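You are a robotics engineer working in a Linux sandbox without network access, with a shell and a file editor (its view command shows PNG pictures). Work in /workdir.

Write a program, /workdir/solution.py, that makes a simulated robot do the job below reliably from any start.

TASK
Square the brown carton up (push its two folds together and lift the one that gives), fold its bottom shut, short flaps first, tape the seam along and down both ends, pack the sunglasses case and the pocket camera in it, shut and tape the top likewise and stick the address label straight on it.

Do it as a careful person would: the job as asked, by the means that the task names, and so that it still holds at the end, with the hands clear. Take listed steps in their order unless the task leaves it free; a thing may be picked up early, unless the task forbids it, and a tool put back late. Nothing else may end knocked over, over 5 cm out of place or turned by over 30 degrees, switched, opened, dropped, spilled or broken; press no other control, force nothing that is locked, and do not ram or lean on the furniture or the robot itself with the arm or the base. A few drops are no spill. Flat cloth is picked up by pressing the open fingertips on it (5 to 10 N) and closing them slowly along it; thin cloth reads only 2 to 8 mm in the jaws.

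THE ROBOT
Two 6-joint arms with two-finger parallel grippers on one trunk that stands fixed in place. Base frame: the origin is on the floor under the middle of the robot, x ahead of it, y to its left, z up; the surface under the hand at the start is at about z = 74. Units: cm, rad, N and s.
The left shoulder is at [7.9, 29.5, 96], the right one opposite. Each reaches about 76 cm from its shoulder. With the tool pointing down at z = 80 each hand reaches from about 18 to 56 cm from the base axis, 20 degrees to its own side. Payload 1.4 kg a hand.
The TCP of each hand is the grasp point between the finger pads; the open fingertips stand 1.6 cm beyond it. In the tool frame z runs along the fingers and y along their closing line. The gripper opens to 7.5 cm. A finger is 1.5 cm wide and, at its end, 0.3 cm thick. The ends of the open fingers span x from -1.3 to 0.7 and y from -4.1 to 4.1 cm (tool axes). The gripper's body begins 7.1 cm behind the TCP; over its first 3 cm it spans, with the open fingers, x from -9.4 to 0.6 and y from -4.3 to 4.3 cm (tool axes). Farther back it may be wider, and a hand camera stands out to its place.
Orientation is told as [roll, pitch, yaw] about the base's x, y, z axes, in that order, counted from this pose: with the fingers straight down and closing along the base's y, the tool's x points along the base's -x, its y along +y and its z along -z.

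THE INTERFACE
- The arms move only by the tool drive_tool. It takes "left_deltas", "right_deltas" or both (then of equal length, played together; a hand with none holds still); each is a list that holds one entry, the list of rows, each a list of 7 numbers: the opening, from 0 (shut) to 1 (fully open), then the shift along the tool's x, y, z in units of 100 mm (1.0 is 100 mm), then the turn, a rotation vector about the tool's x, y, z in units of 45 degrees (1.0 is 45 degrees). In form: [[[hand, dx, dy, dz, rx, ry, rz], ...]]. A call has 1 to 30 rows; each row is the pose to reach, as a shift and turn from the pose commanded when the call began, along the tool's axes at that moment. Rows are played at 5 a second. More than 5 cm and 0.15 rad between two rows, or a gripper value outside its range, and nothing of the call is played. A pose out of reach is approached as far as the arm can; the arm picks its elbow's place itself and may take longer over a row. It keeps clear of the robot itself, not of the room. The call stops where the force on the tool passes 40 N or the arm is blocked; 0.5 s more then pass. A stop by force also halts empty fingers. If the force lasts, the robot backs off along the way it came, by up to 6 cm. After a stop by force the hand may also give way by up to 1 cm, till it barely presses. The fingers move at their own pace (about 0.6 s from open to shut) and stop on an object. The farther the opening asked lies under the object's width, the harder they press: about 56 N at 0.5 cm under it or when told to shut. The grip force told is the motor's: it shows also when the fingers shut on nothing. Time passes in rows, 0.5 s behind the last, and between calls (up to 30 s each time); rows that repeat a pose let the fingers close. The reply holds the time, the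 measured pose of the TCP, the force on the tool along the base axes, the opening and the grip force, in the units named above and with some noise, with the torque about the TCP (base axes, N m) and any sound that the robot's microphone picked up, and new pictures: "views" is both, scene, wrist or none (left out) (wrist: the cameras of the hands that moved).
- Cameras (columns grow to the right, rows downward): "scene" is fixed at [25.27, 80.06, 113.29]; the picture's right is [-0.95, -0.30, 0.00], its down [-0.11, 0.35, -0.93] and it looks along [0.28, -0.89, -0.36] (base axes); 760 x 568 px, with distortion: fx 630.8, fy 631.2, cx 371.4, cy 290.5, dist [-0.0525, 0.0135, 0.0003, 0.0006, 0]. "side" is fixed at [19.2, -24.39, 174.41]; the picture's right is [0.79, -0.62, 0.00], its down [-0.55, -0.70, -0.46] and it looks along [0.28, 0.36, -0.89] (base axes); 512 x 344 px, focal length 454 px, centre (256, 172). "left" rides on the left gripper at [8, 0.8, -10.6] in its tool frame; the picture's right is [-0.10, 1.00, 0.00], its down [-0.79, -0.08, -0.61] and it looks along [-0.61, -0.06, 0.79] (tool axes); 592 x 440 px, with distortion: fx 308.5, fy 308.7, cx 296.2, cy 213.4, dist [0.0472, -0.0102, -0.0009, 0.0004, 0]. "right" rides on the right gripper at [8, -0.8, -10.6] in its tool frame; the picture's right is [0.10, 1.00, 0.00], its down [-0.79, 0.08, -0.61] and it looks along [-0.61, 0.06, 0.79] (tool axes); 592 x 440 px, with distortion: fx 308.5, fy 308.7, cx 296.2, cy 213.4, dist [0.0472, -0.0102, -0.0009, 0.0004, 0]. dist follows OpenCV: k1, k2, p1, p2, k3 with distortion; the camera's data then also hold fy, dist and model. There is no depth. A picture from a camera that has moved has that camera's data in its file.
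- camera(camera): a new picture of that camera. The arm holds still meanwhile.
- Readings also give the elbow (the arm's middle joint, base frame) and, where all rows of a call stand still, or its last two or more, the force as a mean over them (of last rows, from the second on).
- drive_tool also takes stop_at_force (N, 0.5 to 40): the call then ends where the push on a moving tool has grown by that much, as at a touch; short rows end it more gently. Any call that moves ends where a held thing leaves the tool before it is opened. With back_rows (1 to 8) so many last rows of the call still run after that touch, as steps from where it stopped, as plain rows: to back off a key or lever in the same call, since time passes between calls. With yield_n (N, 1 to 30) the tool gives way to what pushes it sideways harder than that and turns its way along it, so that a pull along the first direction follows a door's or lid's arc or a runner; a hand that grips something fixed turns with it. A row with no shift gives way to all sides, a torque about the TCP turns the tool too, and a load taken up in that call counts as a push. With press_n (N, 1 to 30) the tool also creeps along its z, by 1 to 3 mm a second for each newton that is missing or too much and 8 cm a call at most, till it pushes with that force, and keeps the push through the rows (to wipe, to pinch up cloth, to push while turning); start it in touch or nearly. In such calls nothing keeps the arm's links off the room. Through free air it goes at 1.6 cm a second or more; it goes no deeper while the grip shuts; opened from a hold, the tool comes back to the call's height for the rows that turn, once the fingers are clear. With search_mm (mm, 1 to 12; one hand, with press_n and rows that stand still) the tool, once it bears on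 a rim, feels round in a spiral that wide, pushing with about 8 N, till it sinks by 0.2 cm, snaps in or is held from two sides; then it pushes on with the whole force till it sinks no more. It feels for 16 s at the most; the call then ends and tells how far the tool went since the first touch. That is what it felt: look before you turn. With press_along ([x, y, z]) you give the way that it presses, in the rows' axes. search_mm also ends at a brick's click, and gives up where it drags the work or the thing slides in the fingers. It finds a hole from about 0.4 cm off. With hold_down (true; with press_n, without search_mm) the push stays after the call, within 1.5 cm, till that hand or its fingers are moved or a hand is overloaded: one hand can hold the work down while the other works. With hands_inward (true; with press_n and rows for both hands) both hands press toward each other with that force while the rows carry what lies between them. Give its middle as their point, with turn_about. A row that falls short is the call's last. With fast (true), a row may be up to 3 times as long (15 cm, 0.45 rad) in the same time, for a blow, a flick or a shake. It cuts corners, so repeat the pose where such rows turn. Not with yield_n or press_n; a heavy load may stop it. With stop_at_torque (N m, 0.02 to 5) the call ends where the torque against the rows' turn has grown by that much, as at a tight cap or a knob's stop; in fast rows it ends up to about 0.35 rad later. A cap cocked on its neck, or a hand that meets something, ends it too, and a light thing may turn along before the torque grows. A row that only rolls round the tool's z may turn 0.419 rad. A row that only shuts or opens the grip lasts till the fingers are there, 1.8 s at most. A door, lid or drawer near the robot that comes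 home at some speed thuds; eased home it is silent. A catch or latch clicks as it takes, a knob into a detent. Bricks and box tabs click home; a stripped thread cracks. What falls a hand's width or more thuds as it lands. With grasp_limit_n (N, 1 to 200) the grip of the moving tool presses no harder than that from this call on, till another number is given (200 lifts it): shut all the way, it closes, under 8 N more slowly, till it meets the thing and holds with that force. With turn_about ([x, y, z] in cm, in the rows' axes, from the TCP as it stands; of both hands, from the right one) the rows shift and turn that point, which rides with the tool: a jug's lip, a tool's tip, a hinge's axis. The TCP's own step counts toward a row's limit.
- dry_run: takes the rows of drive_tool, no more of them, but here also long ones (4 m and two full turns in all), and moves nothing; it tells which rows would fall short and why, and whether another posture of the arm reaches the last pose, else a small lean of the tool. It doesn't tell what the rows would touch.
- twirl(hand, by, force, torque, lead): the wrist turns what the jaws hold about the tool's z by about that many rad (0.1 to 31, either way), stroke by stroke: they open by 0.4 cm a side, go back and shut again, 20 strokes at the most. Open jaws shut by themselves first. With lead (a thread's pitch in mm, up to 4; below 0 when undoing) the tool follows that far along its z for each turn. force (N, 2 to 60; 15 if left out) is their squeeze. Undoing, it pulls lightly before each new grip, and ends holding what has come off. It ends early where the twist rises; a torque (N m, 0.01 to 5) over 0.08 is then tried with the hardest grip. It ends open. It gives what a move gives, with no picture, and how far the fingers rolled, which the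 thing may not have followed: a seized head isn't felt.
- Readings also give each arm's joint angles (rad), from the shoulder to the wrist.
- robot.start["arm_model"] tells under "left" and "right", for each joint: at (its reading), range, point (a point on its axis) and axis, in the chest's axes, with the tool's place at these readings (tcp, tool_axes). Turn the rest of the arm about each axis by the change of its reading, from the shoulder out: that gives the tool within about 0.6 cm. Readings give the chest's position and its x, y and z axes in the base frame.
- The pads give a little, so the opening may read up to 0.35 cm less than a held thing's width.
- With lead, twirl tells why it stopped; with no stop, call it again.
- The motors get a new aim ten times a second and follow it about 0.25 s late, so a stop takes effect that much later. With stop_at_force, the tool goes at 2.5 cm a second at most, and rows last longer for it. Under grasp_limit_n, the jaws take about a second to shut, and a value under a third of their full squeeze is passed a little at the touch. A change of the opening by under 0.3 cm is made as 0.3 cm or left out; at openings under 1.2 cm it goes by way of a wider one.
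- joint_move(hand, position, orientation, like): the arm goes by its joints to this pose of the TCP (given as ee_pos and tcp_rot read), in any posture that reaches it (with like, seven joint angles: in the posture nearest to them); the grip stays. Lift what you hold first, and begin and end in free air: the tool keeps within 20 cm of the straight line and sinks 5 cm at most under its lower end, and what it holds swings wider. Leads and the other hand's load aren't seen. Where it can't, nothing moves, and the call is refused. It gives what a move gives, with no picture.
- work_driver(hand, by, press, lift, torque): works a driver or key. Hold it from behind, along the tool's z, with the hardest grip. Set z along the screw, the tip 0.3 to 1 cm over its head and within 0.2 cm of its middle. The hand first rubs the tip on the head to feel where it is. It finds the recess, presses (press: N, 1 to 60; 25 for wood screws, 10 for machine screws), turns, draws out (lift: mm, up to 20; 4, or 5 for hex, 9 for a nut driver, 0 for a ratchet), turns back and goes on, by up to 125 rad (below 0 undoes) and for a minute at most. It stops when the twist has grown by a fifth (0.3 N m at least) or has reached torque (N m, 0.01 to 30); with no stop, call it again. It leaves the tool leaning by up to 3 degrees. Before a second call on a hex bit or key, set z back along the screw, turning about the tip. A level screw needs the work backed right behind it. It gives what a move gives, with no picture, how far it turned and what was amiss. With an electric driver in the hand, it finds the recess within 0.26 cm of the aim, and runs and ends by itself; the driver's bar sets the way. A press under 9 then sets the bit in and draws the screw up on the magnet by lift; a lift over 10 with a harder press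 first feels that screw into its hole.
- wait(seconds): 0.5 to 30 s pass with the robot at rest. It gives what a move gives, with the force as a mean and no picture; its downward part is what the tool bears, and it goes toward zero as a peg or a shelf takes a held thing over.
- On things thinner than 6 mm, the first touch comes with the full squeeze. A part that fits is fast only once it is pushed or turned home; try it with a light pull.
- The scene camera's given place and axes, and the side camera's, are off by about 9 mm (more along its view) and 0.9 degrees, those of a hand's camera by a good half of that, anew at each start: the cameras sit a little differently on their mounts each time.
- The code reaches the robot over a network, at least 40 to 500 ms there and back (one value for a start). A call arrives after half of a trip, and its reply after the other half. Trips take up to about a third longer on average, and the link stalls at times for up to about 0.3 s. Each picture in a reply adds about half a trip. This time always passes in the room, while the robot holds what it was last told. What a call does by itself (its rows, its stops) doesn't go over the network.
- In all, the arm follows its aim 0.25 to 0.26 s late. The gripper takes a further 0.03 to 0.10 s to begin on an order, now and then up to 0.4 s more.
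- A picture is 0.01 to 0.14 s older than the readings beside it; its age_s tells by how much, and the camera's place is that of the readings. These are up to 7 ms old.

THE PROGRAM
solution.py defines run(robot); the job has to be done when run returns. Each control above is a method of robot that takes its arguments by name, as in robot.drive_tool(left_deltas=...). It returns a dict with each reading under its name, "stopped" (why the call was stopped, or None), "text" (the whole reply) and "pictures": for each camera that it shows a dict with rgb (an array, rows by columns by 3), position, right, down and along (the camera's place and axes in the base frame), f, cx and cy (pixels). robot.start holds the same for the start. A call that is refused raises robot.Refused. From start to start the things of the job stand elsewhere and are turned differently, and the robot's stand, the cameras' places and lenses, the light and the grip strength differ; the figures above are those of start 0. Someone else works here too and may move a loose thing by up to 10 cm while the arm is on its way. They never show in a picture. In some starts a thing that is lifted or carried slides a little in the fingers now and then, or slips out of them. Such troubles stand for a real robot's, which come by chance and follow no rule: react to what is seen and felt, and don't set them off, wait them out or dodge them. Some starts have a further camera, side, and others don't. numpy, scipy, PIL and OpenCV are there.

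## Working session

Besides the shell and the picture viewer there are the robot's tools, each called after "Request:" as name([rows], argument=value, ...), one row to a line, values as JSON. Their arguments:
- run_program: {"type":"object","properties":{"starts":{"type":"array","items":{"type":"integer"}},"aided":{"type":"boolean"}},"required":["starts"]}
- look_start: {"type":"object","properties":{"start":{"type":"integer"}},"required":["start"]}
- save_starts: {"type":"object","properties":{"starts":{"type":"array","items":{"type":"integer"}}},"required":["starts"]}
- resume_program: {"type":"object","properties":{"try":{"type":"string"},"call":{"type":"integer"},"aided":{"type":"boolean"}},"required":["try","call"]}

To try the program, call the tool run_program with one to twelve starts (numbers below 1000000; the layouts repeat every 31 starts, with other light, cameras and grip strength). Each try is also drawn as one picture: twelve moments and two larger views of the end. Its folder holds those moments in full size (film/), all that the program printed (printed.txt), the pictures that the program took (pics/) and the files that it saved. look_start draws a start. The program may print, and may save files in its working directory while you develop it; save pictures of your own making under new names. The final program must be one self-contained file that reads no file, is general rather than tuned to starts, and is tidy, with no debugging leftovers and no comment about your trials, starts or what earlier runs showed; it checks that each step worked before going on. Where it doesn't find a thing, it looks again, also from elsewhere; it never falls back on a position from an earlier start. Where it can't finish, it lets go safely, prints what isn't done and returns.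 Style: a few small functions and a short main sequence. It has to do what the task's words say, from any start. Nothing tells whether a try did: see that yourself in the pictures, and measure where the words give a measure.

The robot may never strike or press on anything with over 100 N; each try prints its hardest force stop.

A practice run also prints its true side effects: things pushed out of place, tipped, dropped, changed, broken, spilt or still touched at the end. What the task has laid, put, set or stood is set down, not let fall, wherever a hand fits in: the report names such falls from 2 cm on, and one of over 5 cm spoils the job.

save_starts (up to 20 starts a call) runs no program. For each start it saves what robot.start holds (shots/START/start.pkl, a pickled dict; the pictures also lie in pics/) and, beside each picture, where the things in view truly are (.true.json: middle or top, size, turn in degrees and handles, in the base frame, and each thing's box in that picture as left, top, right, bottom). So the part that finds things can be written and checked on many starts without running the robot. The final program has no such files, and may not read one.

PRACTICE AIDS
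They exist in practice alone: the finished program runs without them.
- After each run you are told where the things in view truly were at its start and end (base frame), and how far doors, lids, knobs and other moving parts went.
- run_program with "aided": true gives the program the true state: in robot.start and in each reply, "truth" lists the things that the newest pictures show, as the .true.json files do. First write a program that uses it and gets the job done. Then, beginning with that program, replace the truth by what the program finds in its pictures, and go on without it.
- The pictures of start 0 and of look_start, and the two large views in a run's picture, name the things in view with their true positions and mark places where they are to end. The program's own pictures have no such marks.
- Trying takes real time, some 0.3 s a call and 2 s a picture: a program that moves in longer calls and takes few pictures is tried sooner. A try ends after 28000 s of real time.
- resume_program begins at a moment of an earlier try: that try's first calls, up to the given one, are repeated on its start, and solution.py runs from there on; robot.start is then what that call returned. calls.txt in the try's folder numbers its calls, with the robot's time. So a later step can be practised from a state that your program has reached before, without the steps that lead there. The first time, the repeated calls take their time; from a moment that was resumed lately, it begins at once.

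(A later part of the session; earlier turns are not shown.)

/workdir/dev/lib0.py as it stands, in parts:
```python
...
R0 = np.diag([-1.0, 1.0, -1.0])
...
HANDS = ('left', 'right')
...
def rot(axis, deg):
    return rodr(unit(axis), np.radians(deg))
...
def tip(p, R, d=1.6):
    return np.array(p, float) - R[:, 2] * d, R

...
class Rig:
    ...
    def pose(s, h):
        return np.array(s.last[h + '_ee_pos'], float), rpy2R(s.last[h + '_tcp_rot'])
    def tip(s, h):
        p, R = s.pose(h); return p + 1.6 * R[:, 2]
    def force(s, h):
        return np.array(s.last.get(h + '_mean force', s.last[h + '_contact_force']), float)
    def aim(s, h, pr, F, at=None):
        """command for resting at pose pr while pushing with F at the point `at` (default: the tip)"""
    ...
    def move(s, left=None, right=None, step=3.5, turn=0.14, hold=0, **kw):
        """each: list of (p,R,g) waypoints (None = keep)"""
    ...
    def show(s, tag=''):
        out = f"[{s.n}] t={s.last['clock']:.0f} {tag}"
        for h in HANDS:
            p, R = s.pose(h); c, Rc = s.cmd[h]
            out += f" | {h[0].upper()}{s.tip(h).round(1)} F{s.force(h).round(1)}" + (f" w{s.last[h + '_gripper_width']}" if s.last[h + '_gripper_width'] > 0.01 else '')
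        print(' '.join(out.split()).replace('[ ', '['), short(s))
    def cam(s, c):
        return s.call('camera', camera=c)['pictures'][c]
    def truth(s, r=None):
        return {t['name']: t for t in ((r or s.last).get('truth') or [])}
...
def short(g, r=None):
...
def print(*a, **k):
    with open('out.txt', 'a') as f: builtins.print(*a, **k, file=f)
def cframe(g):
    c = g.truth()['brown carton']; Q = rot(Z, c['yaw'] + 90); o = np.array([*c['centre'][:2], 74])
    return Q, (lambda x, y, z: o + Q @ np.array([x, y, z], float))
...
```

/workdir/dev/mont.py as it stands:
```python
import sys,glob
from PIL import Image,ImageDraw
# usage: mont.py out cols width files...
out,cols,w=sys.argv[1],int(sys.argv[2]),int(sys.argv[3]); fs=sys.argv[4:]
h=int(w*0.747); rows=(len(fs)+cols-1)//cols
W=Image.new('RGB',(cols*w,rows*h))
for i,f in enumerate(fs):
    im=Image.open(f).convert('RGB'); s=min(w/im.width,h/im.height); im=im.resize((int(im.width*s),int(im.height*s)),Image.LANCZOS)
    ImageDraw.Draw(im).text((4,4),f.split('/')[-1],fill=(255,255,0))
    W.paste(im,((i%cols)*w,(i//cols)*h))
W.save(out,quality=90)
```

```bash
cd /workdir
cat >> dev/lib0.py <<'EOF'
def box_now(g):
    """standing carton: centre xy, frame (y along the seam, to the left), rim height"""
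    T = g.truth(); w = [np.array(T[k]['centre']) for k in ('brown carton left wall', 'brown carton right wall') if k in T]
    if len(w) < 2: w += [np.array(T[k]['centre']) for k in ('brown carton', 'brown carton back wall')]; c = (w[-1] + w[-2]) / 2
    else: c = (w[0] + w[1]) / 2
    Q = rot(Z, (T['brown carton']['yaw']) % 180 - 90)
    return c, Q
def flaps(g):
    T = g.truth(); o = ''
    try: c, Q = box_now(g); o = f"c{c.round(1)} "
    except Exception: pass
    return o
def show2(g, tag):
    out = f"[{g.n}] {tag}"
    for h in HANDS: out += f" | {h[0].upper()}{g.tip(h).round(1)} F{g.force(h).round(0)}"
    print(' '.join(out.split()).replace('[ ', '['), flaps(g) + ' '.join(short(g).split()[3:]))
EOF
cat > dev/e4.py <<'EOF'
def run(robot):
    g = Rig(robot)
    Q = rot(Z, -7)
    def hands(c, Q, phi, gap, F, lift=0):
        return {h: g.aim(h, tip(c + Q @ [0, s * (10.3 + gap), 0], Q @ rot(Y, -phi) @ rot(X, -s * 45) @ R0), Q @ [0, -s * F, lift]) + (0,) for h, s in (('left', 1), ('right', -1))}
    p = (g.tip('left') + g.tip('right')) / 2
    p[0] += 3; p[1] += 3
    g.move(**hands(p, Q, -6, 0, 3.5, 0.4), step=0.7, hold=2); show2(g, 'back')
    p[2] = 88.1
    g.move(**hands(p, Q, -6, 0, 3.5, 0.2), step=0.5, hold=1); show2(g, 'down')
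    g.move(**hands(p, Q, -6, 2.5, 0), step=0.7, hold=2); show2(g, 'open')
    c, Q = box_now(g); H = 90.8
    def fold(a, r, F, off=0.4, lam=42):
        t = np.radians(a); o = {}
        for h, s in (('left', 1), ('right', -1)):
            d = np.array([0, -s * np.sin(t), np.cos(t)]); n = np.array([0, s * np.cos(t), np.sin(t)])
            p = np.array([c[0], c[1], H]) + Q @ (np.array([0.5, s * 10.0, 0]) + r * d + off * n)
            R = Q @ rot(Y, -12) @ rot(X, -s * lam) @ rot(Z, -s * 90) @ R0
            o[h] = g.aim(h, tip(p, R), Q @ (-F * n)) + (0,)
        return o
    g.move(**fold(0, 3, 0, 6, 48)); g.move(**fold(0, 5, 0, 2.5, 48), hold=1); show2(g, 'ready')
    for a in (0, 20, 40, 60, 80, 100, 115, 130, 140):
        g.move(**fold(a, 4.8, 3.5 + a / 60, 0.6, 48 - a / 10), hold=1, step=0.8, views='scene' if a in (60, 140) else None); show2(g, f'a{a}')
    g.move(**fold(140, 4.8, 9, 0.6, 34), hold=4, step=0.8); show2(g, 'press')
    g.move(**fold(100, 4.8, 0, 0.6, 34), step=1.5); g.move(**fold(45, 4.8, 0, 2, 34), hold=2, step=1.5); show2(g, 'free')
    g.cam('side')
EOF
dev/mk e4.py 024 33; dev/dry 024 33
```

```text
dry done 51
```

Request:
resume_program(try="024_start15", call=33, aided=true)

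```text
start 15: the program ran to its end; ended at 102 s after 18 calls; force stops 0; side effects: none; picture: runs/025_start15/film.png
truly, at the start (base frame, cm): brown carton middle [42.8, 9.9, 74.2], turned -93.0 degrees; sunglasses case middle [49.8, -32.9, 77.1], turned -105.0 degrees; brown carton inside top [38.3, 10.2, 81.3], turned -93.0 degrees; pocket camera middle [41.8, -30.8, 76.9], turned -105.0 degrees; address label middle [61.2, -35.8, 82.7], turned -105.0 degrees; brown carton left bottom flap middle [34.7, 13.3, 74.8], turned to 0.0 degrees (shut 90.0, open 0.0); brown carton front bottom flap middle [34.1, 10.4, 74.2], turned to 0.0 degrees (shut 90.0, open 0.0); brown carton left wall middle [42.9, 12.9, 74.8], turned to 2.0 degrees (shut 90.0, open 0.0); brown carton back bottom flap middle [33.5, -3.6, 75.1], turned to 0.0 degrees (shut 90.0, open 0.0); brown carton back wall middle [42.1, -4.0, 75.1], turned to 178.0 degrees (shut 90.0, open 0.0); brown carton right bottom flap middle [33.7, -6.6, 74.4], turned to -0.0 degrees (shut 90.0, open 0.0); brown carton left top flap middle [51.2, 12.5, 74.8], turned to 0.0 degrees (shut 90.0, open 0.0); brown carton right wall middle [41.9, -7.1, 74.4], turned to 2.0 degrees (shut 90.0, open 0.0); brown carton front top flap middle [51.4, 9.5, 74.2], turned to 0.0 degrees (shut 90.0, open 0.0); brown carton back top flap middle [50.7, -4.5, 75.1], turned to 0.0 degrees (shut 90.0, open 0.0); blue tape gun middle [45.5, 31.2, 78.1], turned 4.0 degrees
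truly, at the end (base frame, cm): brown carton middle [35.0, -6.5, 86.1], turned -6.0 degrees; sunglasses case middle [49.8, -32.9, 77.1], turned -105.0 degrees; brown carton inside top [35.8, 0.6, 90.6], turned -6.0 degrees; pocket camera middle [41.8, -30.8, 76.9], turned -105.0 degrees; address label middle [61.2, -35.8, 82.7], turned -105.0 degrees; brown carton back bottom flap middle [44.7, 4.0, 94.8], turned to 1.4 degrees (shut 90.0, open 0.0); brown carton front bottom flap middle [35.1, -6.4, 94.8], turned to 1.2 degrees (shut 90.0, open 0.0); brown carton right bottom flap middle [49.9, -2.4, 94.4], turned to 0.3 degrees (shut 90.0, open 0.0); brown carton back wall middle [44.7, 4.1, 86.1], turned to 127.3 degrees (shut 90.0, open 0.0); brown carton left bottom flap middle [29.8, 0.0, 94.4], turned to 0.6 degrees (shut 90.0, open 0.0); brown carton right wall middle [50.0, -2.4, 86.1], turned to 52.7 degrees (shut 90.0, open 0.0); brown carton left wall middle [29.8, 0.0, 86.1], turned to 52.7 degrees (shut 90.0, open 0.0); brown carton back top flap middle [44.7, 4.0, 77.5], turned to 0.4 degrees (shut 90.0, open 0.0); brown carton front top flap middle [35.0, -6.5, 77.5], turned to 0.2 degrees (shut 90.0, open 0.0); brown carton right top flap middle [49.9, -2.4, 77.9], turned to -0.0 degrees (shut 90.0, open 0.0); brown carton left top flap middle [29.8, -0.1, 77.9], turned to 1.2 degrees (shut 90.0, open 0.0)
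truly, parts that move: brown carton left bottom flap turns from 90 (shut) to 0 (open) degrees: 0 at the start, 0 to 3.7 on the way, 0.6 at the end; brown carton front bottom flap turns from 90 (shut) to 0 (open) degrees: 0 at the start, -1.5 to 1.2 on the way, 1.2 at the end; brown carton left wall turns from 90 (shut) to 0 (open) degrees: 2 at the start, 2 to 124 on the way, 52.7 at the end; brown carton back bottom flap turns from 90 (shut) to 0 (open) degrees: 0 at the start, -1.2 to 1.4 on the way, 1.4 at the end; brown carton back wall turns from 90 (shut) to 0 (open) degrees: 178 at the start, 56 to 178 on the way, 127.3 at the end; brown carton right bottom flap turns from 90 (shut) to 0 (open) degrees: -0 at the start, -0 to 3.3 on the way, 0.3 at the end; brown carton left top flap turns from 90 (shut) to 0 (open) degrees: 0 at the start, 0 to 1.3 on the way, 1.2 at the end; brown carton right wall turns from 90 (shut) to 0 (open) degrees: 2 at the start, 2 to 124 on the way, 52.7 at the end
```

```bash
cd /workdir; dev/o; d=$(ls -d runs/* | tail -1); python3 dev/mont.py tmp/a.jpg 3 560 $(ls $d/pics/*.png | tail -3)
```

```text
/workdir/runs/025_start15
[34] back | L[43.2 9.3 91.3] F[-3. 2. -1.] | R[41.2 -10.7 91.3] F[-1. -3. -0.] c[42.1 -0.8 86.6] yaw-92.0 tilt91 ltf=1 lw=82
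[35] down | L[43.4 9. 88.7] F[0. 2. 0.] | R[41.3 -10.4 88.8] F[-0. -1. 2.] c[41.9 -0.7 86.1] yaw-83.0 tilt90 ltf=1 lw=73
[36] open | L[43.9 11.9 88.3] F[-1. 0. 0.] | R[40.9 -13.2 88.3] F[-0. -0. 0.] c[42.  -0.7 86.1] yaw-83.0 tilt90 ltf=1 lw=73
[38] ready | L[40.6 11.9 95.6] F[-1. 0. -0.] | R[43.8 -13.1 95.4] F[1. -1. -0.] c[42.  -0.7 86.1] yaw-83.0 tilt90 ltf=1 lw=73
[39] a0 | L[41. 9. 96.2] F[-0. 2. -0.] | R[43.4 -10.2 95.9] F[2. -1. -0.] c[41.4 -0.8 86.1] yaw-72.0 tilt90 lbf=3 ltf=1 lw=72 rbf=3
[40] a20 | L[40.9 7.5 95.6] F[-0. 2. -0.] | R[42.8 -8.7 95.4] F[2. -0. -0.] c[41.  -0.8 86.1] yaw-54.0 tilt90 lbf=4 ltf=1 lw=53 rbf=3
[41] a40 | L[40.8 6.4 94.2] F[-2. 2. 0.] | R[42.4 -7.6 94.2] F[0. -1. 1.] c[40.8 -0.8 86.1] yaw-45.0 tilt90 lbf=3 ltf=1 lw=43 rbf=3
[42] a60 | L[40.7 5.7 92.7] F[1. 1. 1.] | R[42.2 -7. 92.7] F[-0. -1. 1.] c[41.2 -1.1 86.1] yaw-40.0 tilt90 fbf=-1 lbf=3 ltf=1 lw=38 rbf=3
[43] a80 | L[40.5 5.8 90.8] F[-1. 2. 2.] | R[42.6 -6.8 91.5] F[0. -2. 5.] c[41.2 -1.2 86.1] yaw-36.0 tilt90 bbf=-1 fbf=-1 lbf=4 ltf=1 lw=34 rbf=3
[44] a100 | L[40.4 6. 89.6] F[-1. 3. 4.] | R[42.7 -7.1 90.1] F[-1. -2. 4.] c[40.8 -1.3 86.1] yaw-34.0 tilt90 bbf=-1 fbf=-2 ftf=-1 lbf=3 ltf=1 lw=30 rbf=2
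[45] a115 | L[40.7 6.4 88.8] F[-2. 4. 6.] | R[43.1 -7.6 89.3] F[-0. -2. 7.] c[40.9 -1.5 86.1] yaw-33.0 tilt90 bbf=-1 btf=-1 fbf=-1 ftf=-2 lbf=3 ltf=1 lw=26 rbf=2
[46] a130 | L[40.8 6.9 88. ] F[-1. 2. 9.] | R[43.5 -8.4 88.5] F[-0. -2. 7.] c[40.9 -1.6 86.1] yaw-32.0 tilt90 bbf=-1 fbf=-1 ftf=-2 lbf=3 ltf=1 lw=24 rbf=2
[47] a140 | L[41. 7.1 87.9] F[-3. 3. 8.] | R[43.8 -8.6 88.3] F[-1. -1. 9.] c[41.  -1.6 86.1] yaw-32.0 tilt90 bbf=-1 fbf=-1 ftf=-2 lbf=3 ltf=1 lw=24 rbf=2
[48] press | L[38.1 11.2 83.5] F[-0. 0. -0.] | R[41.6 -12. 84.2] F[-1. -1. 0.] c[40.4 -1.1 86.1] yaw-28.0 tilt90 bbf=-1 lbf=2 ltf=1 lw=37 rbf=2
[50] free | L[41.3 7.4 95.2] F[-1. -0. -1.] | R[43.4 -8.5 95.1] F[-0. 0. -1.] c[39.9 -1.2 86.1] yaw-6.0 tilt90 bbf=1 fbf=1 lbf=1 ltf=1 lw=53
```

View /workdir/tmp/a.jpg

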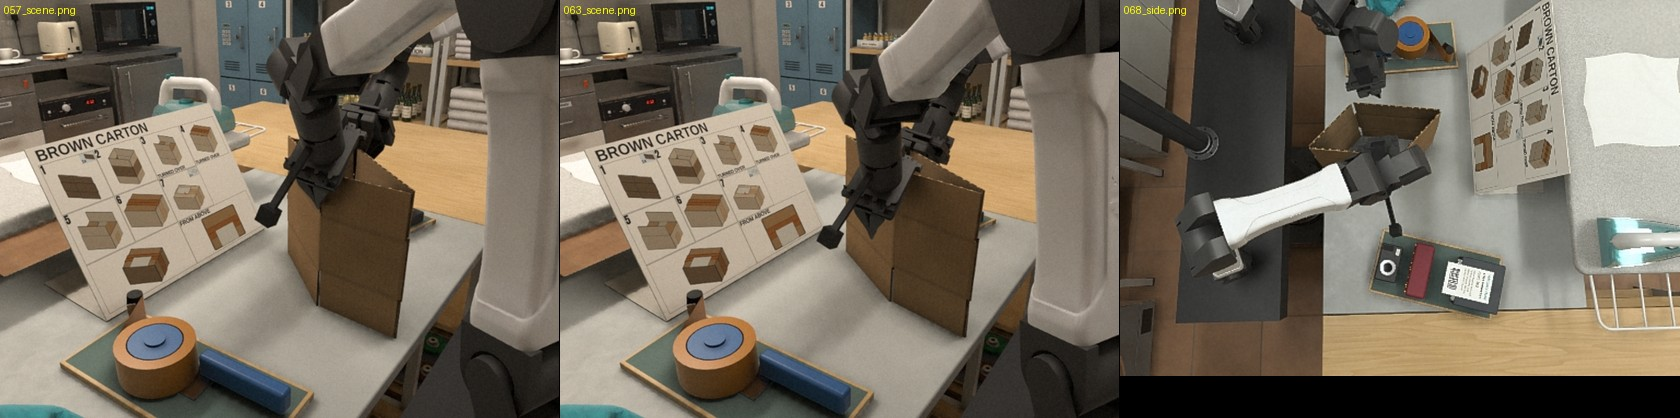

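```bash
cd /workdir
cat > dev/e4.py <<'EOF'
def run(robot):
    g = Rig(robot)
    Q, W = cframe(g)
    c = W(-2, -0.6, 7.2); F = 4.5
    def hands(c, Q, phi, gap, F, lift=0):
        return {h: g.aim(h, tip(c + Q @ [0, s * (10.3 + gap), 0], Q @ rot(Y, -phi) @ rot(X, -s * 45) @ R0), Q @ [0, -s * F, lift]) + (0,) for h, s in (('left', 1), ('right', -1))}
    def seq(L): return {h: [w[h] for w in L] for h in HANDS}
    g.move(**hands(c + 8 * Z, Q, 60, 4, 0)); g.move(**hands(c, Q, 60, 2.5, 0), hold=1); g.show()
    g.move(**hands(c, Q, 60, 0, F), step=1); g.show('clamp')
    L = []
    for r in (15, 30, 45, 60, 75, 90):
        t = np.radians(r)
        p = np.array([c[0] + 3 * r / 90, c[1] + 6 * r / 90, 74 + 14.1 * np.sin(t) + 7.2 * np.cos(t) + 0.3])
        Q2 = Q @ rot(Z, 7 * r / 90)
        L.append(hands(p, Q2, 60 - r * 0.8, 0, F, 0.2))
    g.move(**seq(L)); g.show('rolled')
    g.move(**hands(p, Q2, -12, 3, 0), step=2, hold=1); show2(g, 'open')
    T = g.truth(); n0 = np.array(T['brown carton']['centre']); Qn = rot(Z, T['brown carton']['yaw'] % 180 - 90); H = 90.8
    RH = lambda Q: Q @ rot(Y, -4) @ rot(X, 35) @ rot(Z, 90) @ R0
    def hold(n0, Q, dz=0): return tip([n0[0], n0[1], H + 4.3 + dz] + Q @ [0, -3, 0], RH(Q))
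    def fold(a, r, F, x, off=0.6, lam=42):
        t = np.radians(a); s = 1
        d = np.array([0, -s * np.sin(t), np.cos(t)]); n = np.array([0, s * np.cos(t), np.sin(t)])
        p = np.array([n0[0], n0[1], H]) + Qn @ (np.array([x, s * 10.0, 0]) + r * d + off * n)
        R = Qn @ rot(Y, -10) @ rot(X, -s * lam) @ rot(Z, -s * 90) @ R0
        return g.aim('left', tip(p, R), Qn @ (-F * n)) + (0,)
    g.move(left=fold(0, 5, 0, 3, 7, 48), right=[(g.pose('right')[0] + [0, -2, 12], None), (*hold(n0, Qn, 6), 0.6)])
    g.move(right=hold(n0, Qn), hold=1, step=2); g.move(right=(None, None, 0), hold=4, grasp_limit_n=20); show2(g, 'pinch')
    Qn = np.eye(3); n0 = np.array([35, 3, 0])
    g.move(right=hold(n0, Qn), step=1.5); g.move(right=g.aim('right', hold(n0, Qn), -8 * Z), left=fold(0, 6, 0, 2.5, 3, 48), hold=1, step=1.5, views='both'); show2(g, 'hold')
    for a, x, r in ((0, 2.5, 6), (20, 2.5, 6), (40, 3.5, 6), (60, 5.5, 5.5), (80, 7, 5), (100, 7.5, 4.8), (115, 7.5, 4.8), (130, 7.5, 4.8), (140, 7.5, 4.8)):
        g.move(left=fold(a, r, 2.5 + a / 50, x, 0.6, 48 - a / 10), hold=1, step=1, views='scene' if a in (60, 140) else None); show2(g, f'a{a}')
    g.move(left=fold(140, 4.8, 9, 7.5, 0.6, 34), hold=4, step=0.8); show2(g, 'press')
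    g.move(left=[fold(100, 4.8, 0, 7.5, 0.6, 34), fold(45, 4.8, 0, 7.5, 2, 34)], hold=2, step=1.5); show2(g, 'free')
    g.cam('side')
EOF
dev/mk e4.py 023 25; dev/dry 023 25
```

```text
call 31 right UNREACHABLE 1.55 [ 42.7 -14.1 101.5] [0.1  0.73 0.94 1.54 0.77 0.13]
dry done 47
```

```bash
cd /workdir && cat dev/lib0.py
```

```text
import pickle, time
import numpy as np
import cv2
from scipy.spatial.transform import Rotation as Rot

R0 = np.diag([-1.0, 1.0, -1.0])
X, Y, Z = np.eye(3)
KP = np.array([80, 80, 80, 10, 10, 10.0])
IDX = [0, 1, 3, 4, 5, 6]
HANDS = ('left', 'right')
RESUME = None
np.set_printoptions(precision=2, suppress=True, linewidth=200)

def unit(v):
    v = np.asarray(v, float); return v / np.linalg.norm(v)
def rodr(a, t):
    K = np.array([[0, -a[2], a[1]], [a[2], 0, -a[0]], [-a[1], a[0], 0]]); return np.eye(3) + np.sin(t) * K + (1 - np.cos(t)) * K @ K
def rot(axis, deg):
    return rodr(unit(axis), np.radians(deg))
def rvec(R):
    return Rot.from_matrix(R).as_rotvec()
def frame(z, x=None, y=None):
    z = unit(z)
    if x is not None:
        x = unit(np.asarray(x, float) - z * np.dot(x, z)); y = np.cross(z, x)
    else:
        y = unit(np.asarray(y, float) - z * np.dot(y, z)); x = np.cross(y, z)
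    return np.column_stack([x, y, z])
def rpy2R(r):
    return Rot.from_euler('xyz', r).as_matrix() @ R0
def R2rpy(R):
    return Rot.from_matrix(R @ R0).as_euler('xyz')
def tip(p, R, d=1.6):
    return np.array(p, float) - R[:, 2] * d, R

class Kin:
    def __init__(s, m, chest):
        s.at = np.array(m['at'])[IDX]; s.lo, s.hi = np.array(m['range'])[IDX].T
        s.pt = np.array(m['point'])[IDX] + chest; s.ax = np.array([unit(m['axis'][i]) for i in IDX])
        s.tcp = np.array(m['tcp']) + chest; s.R = Rot.from_matrix(np.array(m['tool_axes']).T).as_matrix()
    def fk(s, q):
        R = np.eye(3); t = np.zeros(3); pts = []; ax = []
        for j in range(6):
            pts.append(R @ s.pt[j] + t); ax.append(R @ s.ax[j])
            Q = rodr(s.ax[j], q[j] - s.at[j]); t = R @ (s.pt[j] - Q @ s.pt[j]) + t; R = R @ Q
        return R @ s.tcp + t, R @ s.R, np.array(pts), np.array(ax)
    def ik(s, p, R, q=None, it=60):
        q = s.at.copy() if q is None else np.array(q, float)
        for k in range(it):
            P, RR, pts, ax = s.fk(q)
            e = np.r_[p - P, 20 * rvec(R @ RR.T)]
            if np.linalg.norm(e) < 0.01: break
            J = np.vstack([np.cross(ax, P - pts).T, 20 * ax.T])
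            dq = np.linalg.solve(J.T @ J + np.eye(6), J.T @ e)
            q = np.clip(q + dq * min(1, 0.3 / np.abs(dq).max()), s.lo, s.hi)
        return q, np.linalg.norm(e), np.minimum(q - s.lo, s.hi - q).min()

class Rig:
    def __init__(s, robot):
        s.robot = robot; s.last = robot.start; s.n = 0
        s.cmd = {h: s.pose(h) for h in HANDS}
        s.grip = {h: min(1, s.last[h + '_gripper_width'] / 7.5) for h in HANDS}
        m = robot.start.get('arm_model') or ARM
        s.kin = {h: Kin(m[h], np.array([0, 0, 96.])) for h in HANDS}
        s.log = []
        if RESUME and robot.start['clock'] > 0:
            s.n = RESUME['n']; s.grip = RESUME['grip']
            s.cmd = {h: (np.array(c[0]), np.array(c[1])) for h, c in RESUME['cmd'].items()}
    def q(s, h):
        return np.array(s.last[h + '_joint angles'])[IDX]
    def pose(s, h):
        return np.array(s.last[h + '_ee_pos'], float), rpy2R(s.last[h + '_tcp_rot'])
    def tip(s, h):
        p, R = s.pose(h); return p + 1.6 * R[:, 2]
    def force(s, h):
        return np.array(s.last.get(h + '_mean force', s.last[h + '_contact_force']), float)
    def aim(s, h, pr, F, at=None):
        """command for resting at pose pr while pushing with F at the point `at` (default: the tip)"""
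        p, R = pr[:2]; k = s.kin[h]
        q, e, m = k.ik(p, R, s.q(h))
        if e > 0.1: print('AIM unreachable', h, p, e)
        P, RR, pts, ax = k.fk(q)
        at = P + 1.6 * RR[:, 2] if at is None else at
        P2, R2 = k.fk(q + np.cross(ax, at - pts) @ np.array(F, float) / 100 / KP)[:2]
        return (P2, R2) + tuple(pr[2:])
    def call(s, name, **kw):
        r = getattr(s.robot, name)(**kw); s.n += 1
        if 'left_ee_pos' in r: s.last = r
        s.log.append((name, {k: v for k, v in r.items() if k != 'pictures'}, dict(s.cmd)))
        if r.get('stopped') or 'out of reach' in r['text']:
            for h in HANDS:
                if h + '_deltas' in kw: s.cmd[h] = s.pose(h)
        with open('replies.pkl', 'ab') as f: pickle.dump((s.n, {k: v for k, v in r.items() if k != 'pictures'}), f)
        with open('state.txt', 'a') as f: f.write(repr({'n': s.n, 'grip': {h: float(v) for h, v in s.grip.items()}, 'cmd': {h: (c[0].tolist(), c[1].tolist()) for h, c in s.cmd.items()}}) + '\n')
        return r
    def play(s, paths, **kw):
        n = max(len(v) for v in paths.values())
        paths = {h: v + [v[-1]] * (n - len(v)) for h, v in paths.items()}
        views = kw.pop('views', None)
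        for i in range(0, n, 30):
            a = {}
            for h, v in paths.items():
                p0, Rr = s.cmd[h]
                a[h + '_deltas'] = [[[float(g), *map(float, Rr.T @ (p - p0) / 10), *map(float, rvec(Rr.T @ R) / (np.pi / 4))] for p, R, g in v[i:i + 30]]]
            if views and i + 30 >= n: a['views'] = views
            for h, v in paths.items():
                p, R, g = v[i:i + 30][-1]
                s.cmd[h] = (p, R); s.grip[h] = g
            r = s.call('drive_tool', **a, **kw)
            if r['stopped'] or 'out of reach' in r['text']:
                print('STOPPED', r['stopped'], [l for l in r['text'].split('\n') if 'out of reach' in l])
                for h in paths: s.cmd[h] = s.pose(h)
                break
        return r
    def move(s, left=None, right=None, step=3.5, turn=0.14, hold=0, **kw):
        """each: list of (p,R,g) waypoints (None = keep)"""
        W = {h: ([w] if isinstance(w, tuple) else w) for h, w in (('left', left), ('right', right)) if w is not None}
        m = max(len(w) for w in W.values())
        cur = {h: (*s.cmd[h], s.grip[h]) for h in W}; paths = {h: [] for h in W}
        for k in range(m):
            nxt = {}
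            for h, w in W.items():
                t = tuple(w[min(k, len(w) - 1)]) + (None,) * 3
                nxt[h] = (cur[h][0] if t[0] is None else np.array(t[0], float), cur[h][1] if t[1] is None else t[1], cur[h][2] if t[2] is None else t[2])
            n = max(int(np.ceil(max(np.linalg.norm(nxt[h][0] - cur[h][0]) / step, np.linalg.norm(rvec(cur[h][1].T @ nxt[h][1])) / turn, 1) - 1e-6)) for h in W)
            for h in W:
                rv = rvec(cur[h][1].T @ nxt[h][1])
                for i in range(1, n + 1):
                    f = i / n
                    paths[h].append((cur[h][0] + f * (nxt[h][0] - cur[h][0]), cur[h][1] @ Rot.from_rotvec(rv * f).as_matrix(), nxt[h][2]))
            cur = nxt
        for h in W: paths[h] += [paths[h][-1]] * hold
        return s.play(paths, **kw)
    def show(s, tag=''):
        out = f"[{s.n}] t={s.last['clock']:.0f} {tag}"
        for h in HANDS:
            p, R = s.pose(h); c, Rc = s.cmd[h]
            out += f" | {h[0].upper()}{s.tip(h).round(1)} F{s.force(h).round(1)}" + (f" w{s.last[h + '_gripper_width']}" if s.last[h + '_gripper_width'] > 0.01 else '')
        print(' '.join(out.split()).replace('[ ', '['), short(s))
    def cam(s, c):
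        return s.call('camera', camera=c)['pictures'][c]
    def truth(s, r=None):
        return {t['name']: t for t in ((r or s.last).get('truth') or [])}
    def save(s):
        pickle.dump(s.log, open('log.pkl', 'wb'))

def look_pose(h, cam_pos, target, up=(0, 0, 1)):
    sg = 1 if h == 'left' else -1
    c = np.array([8, 0.8 * sg, -10.6]); al = unit([-0.40, -0.04 * sg, 0.92])
    A = frame(al, x=[1, 0, 0]); B = frame(np.array(target, float) - np.array(cam_pos, float), x=up)
    R = B @ A.T
    return np.array(cam_pos, float) - R @ c, R

def short(g, r=None):
    T = g.truth(r); o = []
    c = T.get('brown carton')
    if c: o.append(f"C{c['centre']} yaw{c['yaw']} tilt{c['tilt']}")
    for n, t in sorted(T.items()):
        if 'now' in t and abs(t['now']) > 0.5 and n.split()[2:] not in (['back', 'wall'], ['right', 'wall']): o.append(''.join(w[0] for w in n.split()[2:]) + f"={t['now']:.0f}")
    for n in T:
        if 'tape' in n and 'gun' not in n: o.append(str(T[n]))
    return ' '.join(o)
ARM = {'left': {'at': [0.25255, 0.18919, 0.0, 1.6626, 1.29085, 1.57481, 0.2515], 'range': [[-2.58309, 3.01942], [-1.53589, 2.05949], [0.0, 0.0], [0.03491, 3.05433], [-1.53589, 1.53589], [0.03491, 3.10669], [-2.05949, 2.05949]], 'point': [[6.0, 30.0, -4.09], [7.94, 29.5, 0.0], [7.94, 29.5, 0.0], [12.74, 28.26, 25.93], [37.15, 21.96, 24.9], [40.96, 20.97, 17.5], [37.14, 21.98, 13.97]], 'axis': [[0.0, 0.0, -1.0], [0.2499, 0.9683, 0.0], [0.0, 0.0, 0.0], [0.2499, 0.9683, 0.0], [0.2499, 0.9683, 0.0], [0.9683, -0.2499, -0.001], [-0.0001, -0.0041, 1.0]], 'slides': [False, False, False, False, False, False, False], 'tcp': [32.74, 22.03, 0.87], 'tool_axes': [[-1.0, 0.0012, -0.0001], [0.0012, 1.0, 0.0041], [0.0001, 0.0041, -1.0]]}, 'right': {'at': [-0.44052, 0.09425, 0.0, 1.77605, 1.26309,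 1.58266, -0.43895], 'range': [[-2.58309, 3.01942], [-1.53589, 2.05949], [0.0, 0.0], [0.03491, 3.05433], [-1.53589, 1.53589], [0.03491, 3.10669], [-2.05949, 2.05949]], 'point': [[6.0, -30.0, -4.09], [7.81, -30.85, 0.0], [7.81, -30.85, 0.0], [10.06, -31.91, 26.28], [32.83, -42.65, 24.79], [36.46, -44.36, 17.42], [32.9, -42.72, 13.86]], 'axis': [[0.0, 0.0, 1.0], [0.4264, 0.9046, 0.0], [0.0, 0.0, 0.0], [0.4264, 0.9046, 0.0], [0.4264, 0.9046, 0.0], [-0.9045, 0.4264, -0.0081], [0.0022, -0.0142, -0.9999]], 'slides': [False, False, False, False, False, False, False], 'tcp': [28.52, -42.9, 0.75], 'tool_axes': [[-1.0, 0.0015, -0.0023], [0.0015, 0.9999, -0.0142], [0.0022, -0.0142, -0.9999]]}}
import builtins
def print(*a, **k):
    with open('out.txt', 'a') as f: builtins.print(*a, **k, file=f)
def cframe(g):
    c = g.truth()['brown carton']; Q = rot(Z, c['yaw'] + 90); o = np.array([*c['centre'][:2], 74])
    return Q, (lambda x, y, z: o + Q @ np.array([x, y, z], float))
def theta(g): return g.truth()['brown carton left wall']['now']
def gun_tool(alpha, ug=-7.0, deep=0.8):
    """tool pose in the gun frame (origin: roller centre)"""
    R = rot(Y, -alpha) @ R0
    return np.array([ug - 14.2, 3.4, 0.0]) + deep * R[:, 2], R
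def gun_frame(t, beta):
    t = unit(t); b = np.radians(beta)
    u = -np.cos(b) * t - np.sin(b) * Z; v = -np.sin(b) * t + np.cos(b) * Z
    return np.column_stack([u, v, np.cross(u, v)])
def gun_pose(grip, roller, G):
    return np.array(roller, float) + G @ grip[0], G @ grip[1]
def reach(g, h, pr, tag=''):
    q, e, m = g.kin[h].ik(pr[0], pr[1], g.q(h), it=100)
    if e > 0.05: print('UNREACHABLE', tag, h, pr[0], round(e, 2), q)
    return e <= 0.05
def gun_aim(g, grip, roller, G, F=(0, 0, 0)):
    k = g.kin['left']; p, R = gun_pose(grip, roller, G)
    q, e, m = k.ik(p, R, g.q('left'))
    if e > 0.1: print('gun unreachable', np.array(roller), e)
    P, RR, pts, ax = k.fk(q)
    tau = np.cross(ax, np.array(roller) - pts) @ np.array(F, float) + np.cross(ax, np.array(roller) + G @ [-13, 5, 0] - pts) @ [0, 0, 4.9]
    return k.fk(q + tau / 100 / KP)[:2]
def gunshow(g, grip, tag):
    p, R = g.pose('left'); G = R @ grip[1].T; T = g.truth().get('blue tape gun')
    e = T and (np.array(T['centre']) - (p + G @ ([-14.2, 5.1, 0] - grip[0]))).round(1)
    print(f"[{g.n}] {tag} roller{(p - G @ grip[0]).round(1)} beta{np.degrees(np.arctan2(-G[2,0], G[2,1])):.0f} F{g.force('left').round(1)} err{e}", short(g), [l for l in g.last['text'].split('\n') if 'sound' in l.lower() or 'hear' in l.lower()] or '')
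def box_now(g):
    """standing carton: centre xy, frame (y along the seam, to the left), rim height"""
    T = g.truth(); w = [np.array(T[k]['centre']) for k in ('brown carton left wall', 'brown carton right wall') if k in T]
    if len(w) < 2: w += [np.array(T[k]['centre']) for k in ('brown carton', 'brown carton back wall')]; c = (w[-1] + w[-2]) / 2
    else: c = (w[0] + w[1]) / 2
    Q = rot(Z, (T['brown carton']['yaw']) % 180 - 90)
    return c, Q
def flaps(g):
    T = g.truth(); o = ''
    try: c, Q = box_now(g); o = f"c{c.round(1)} "
    except Exception: pass
    return o
def show2(g, tag):
    out = f"[{g.n}] {tag}"
    for h in HANDS: out += f" | {h[0].upper()}{g.tip(h).round(1)} F{g.force(h).round(0)}"
    print(' '.join(out.split()).replace('[ ', '['), flaps(g) + ' '.join(short(g).split()[3:]))
```

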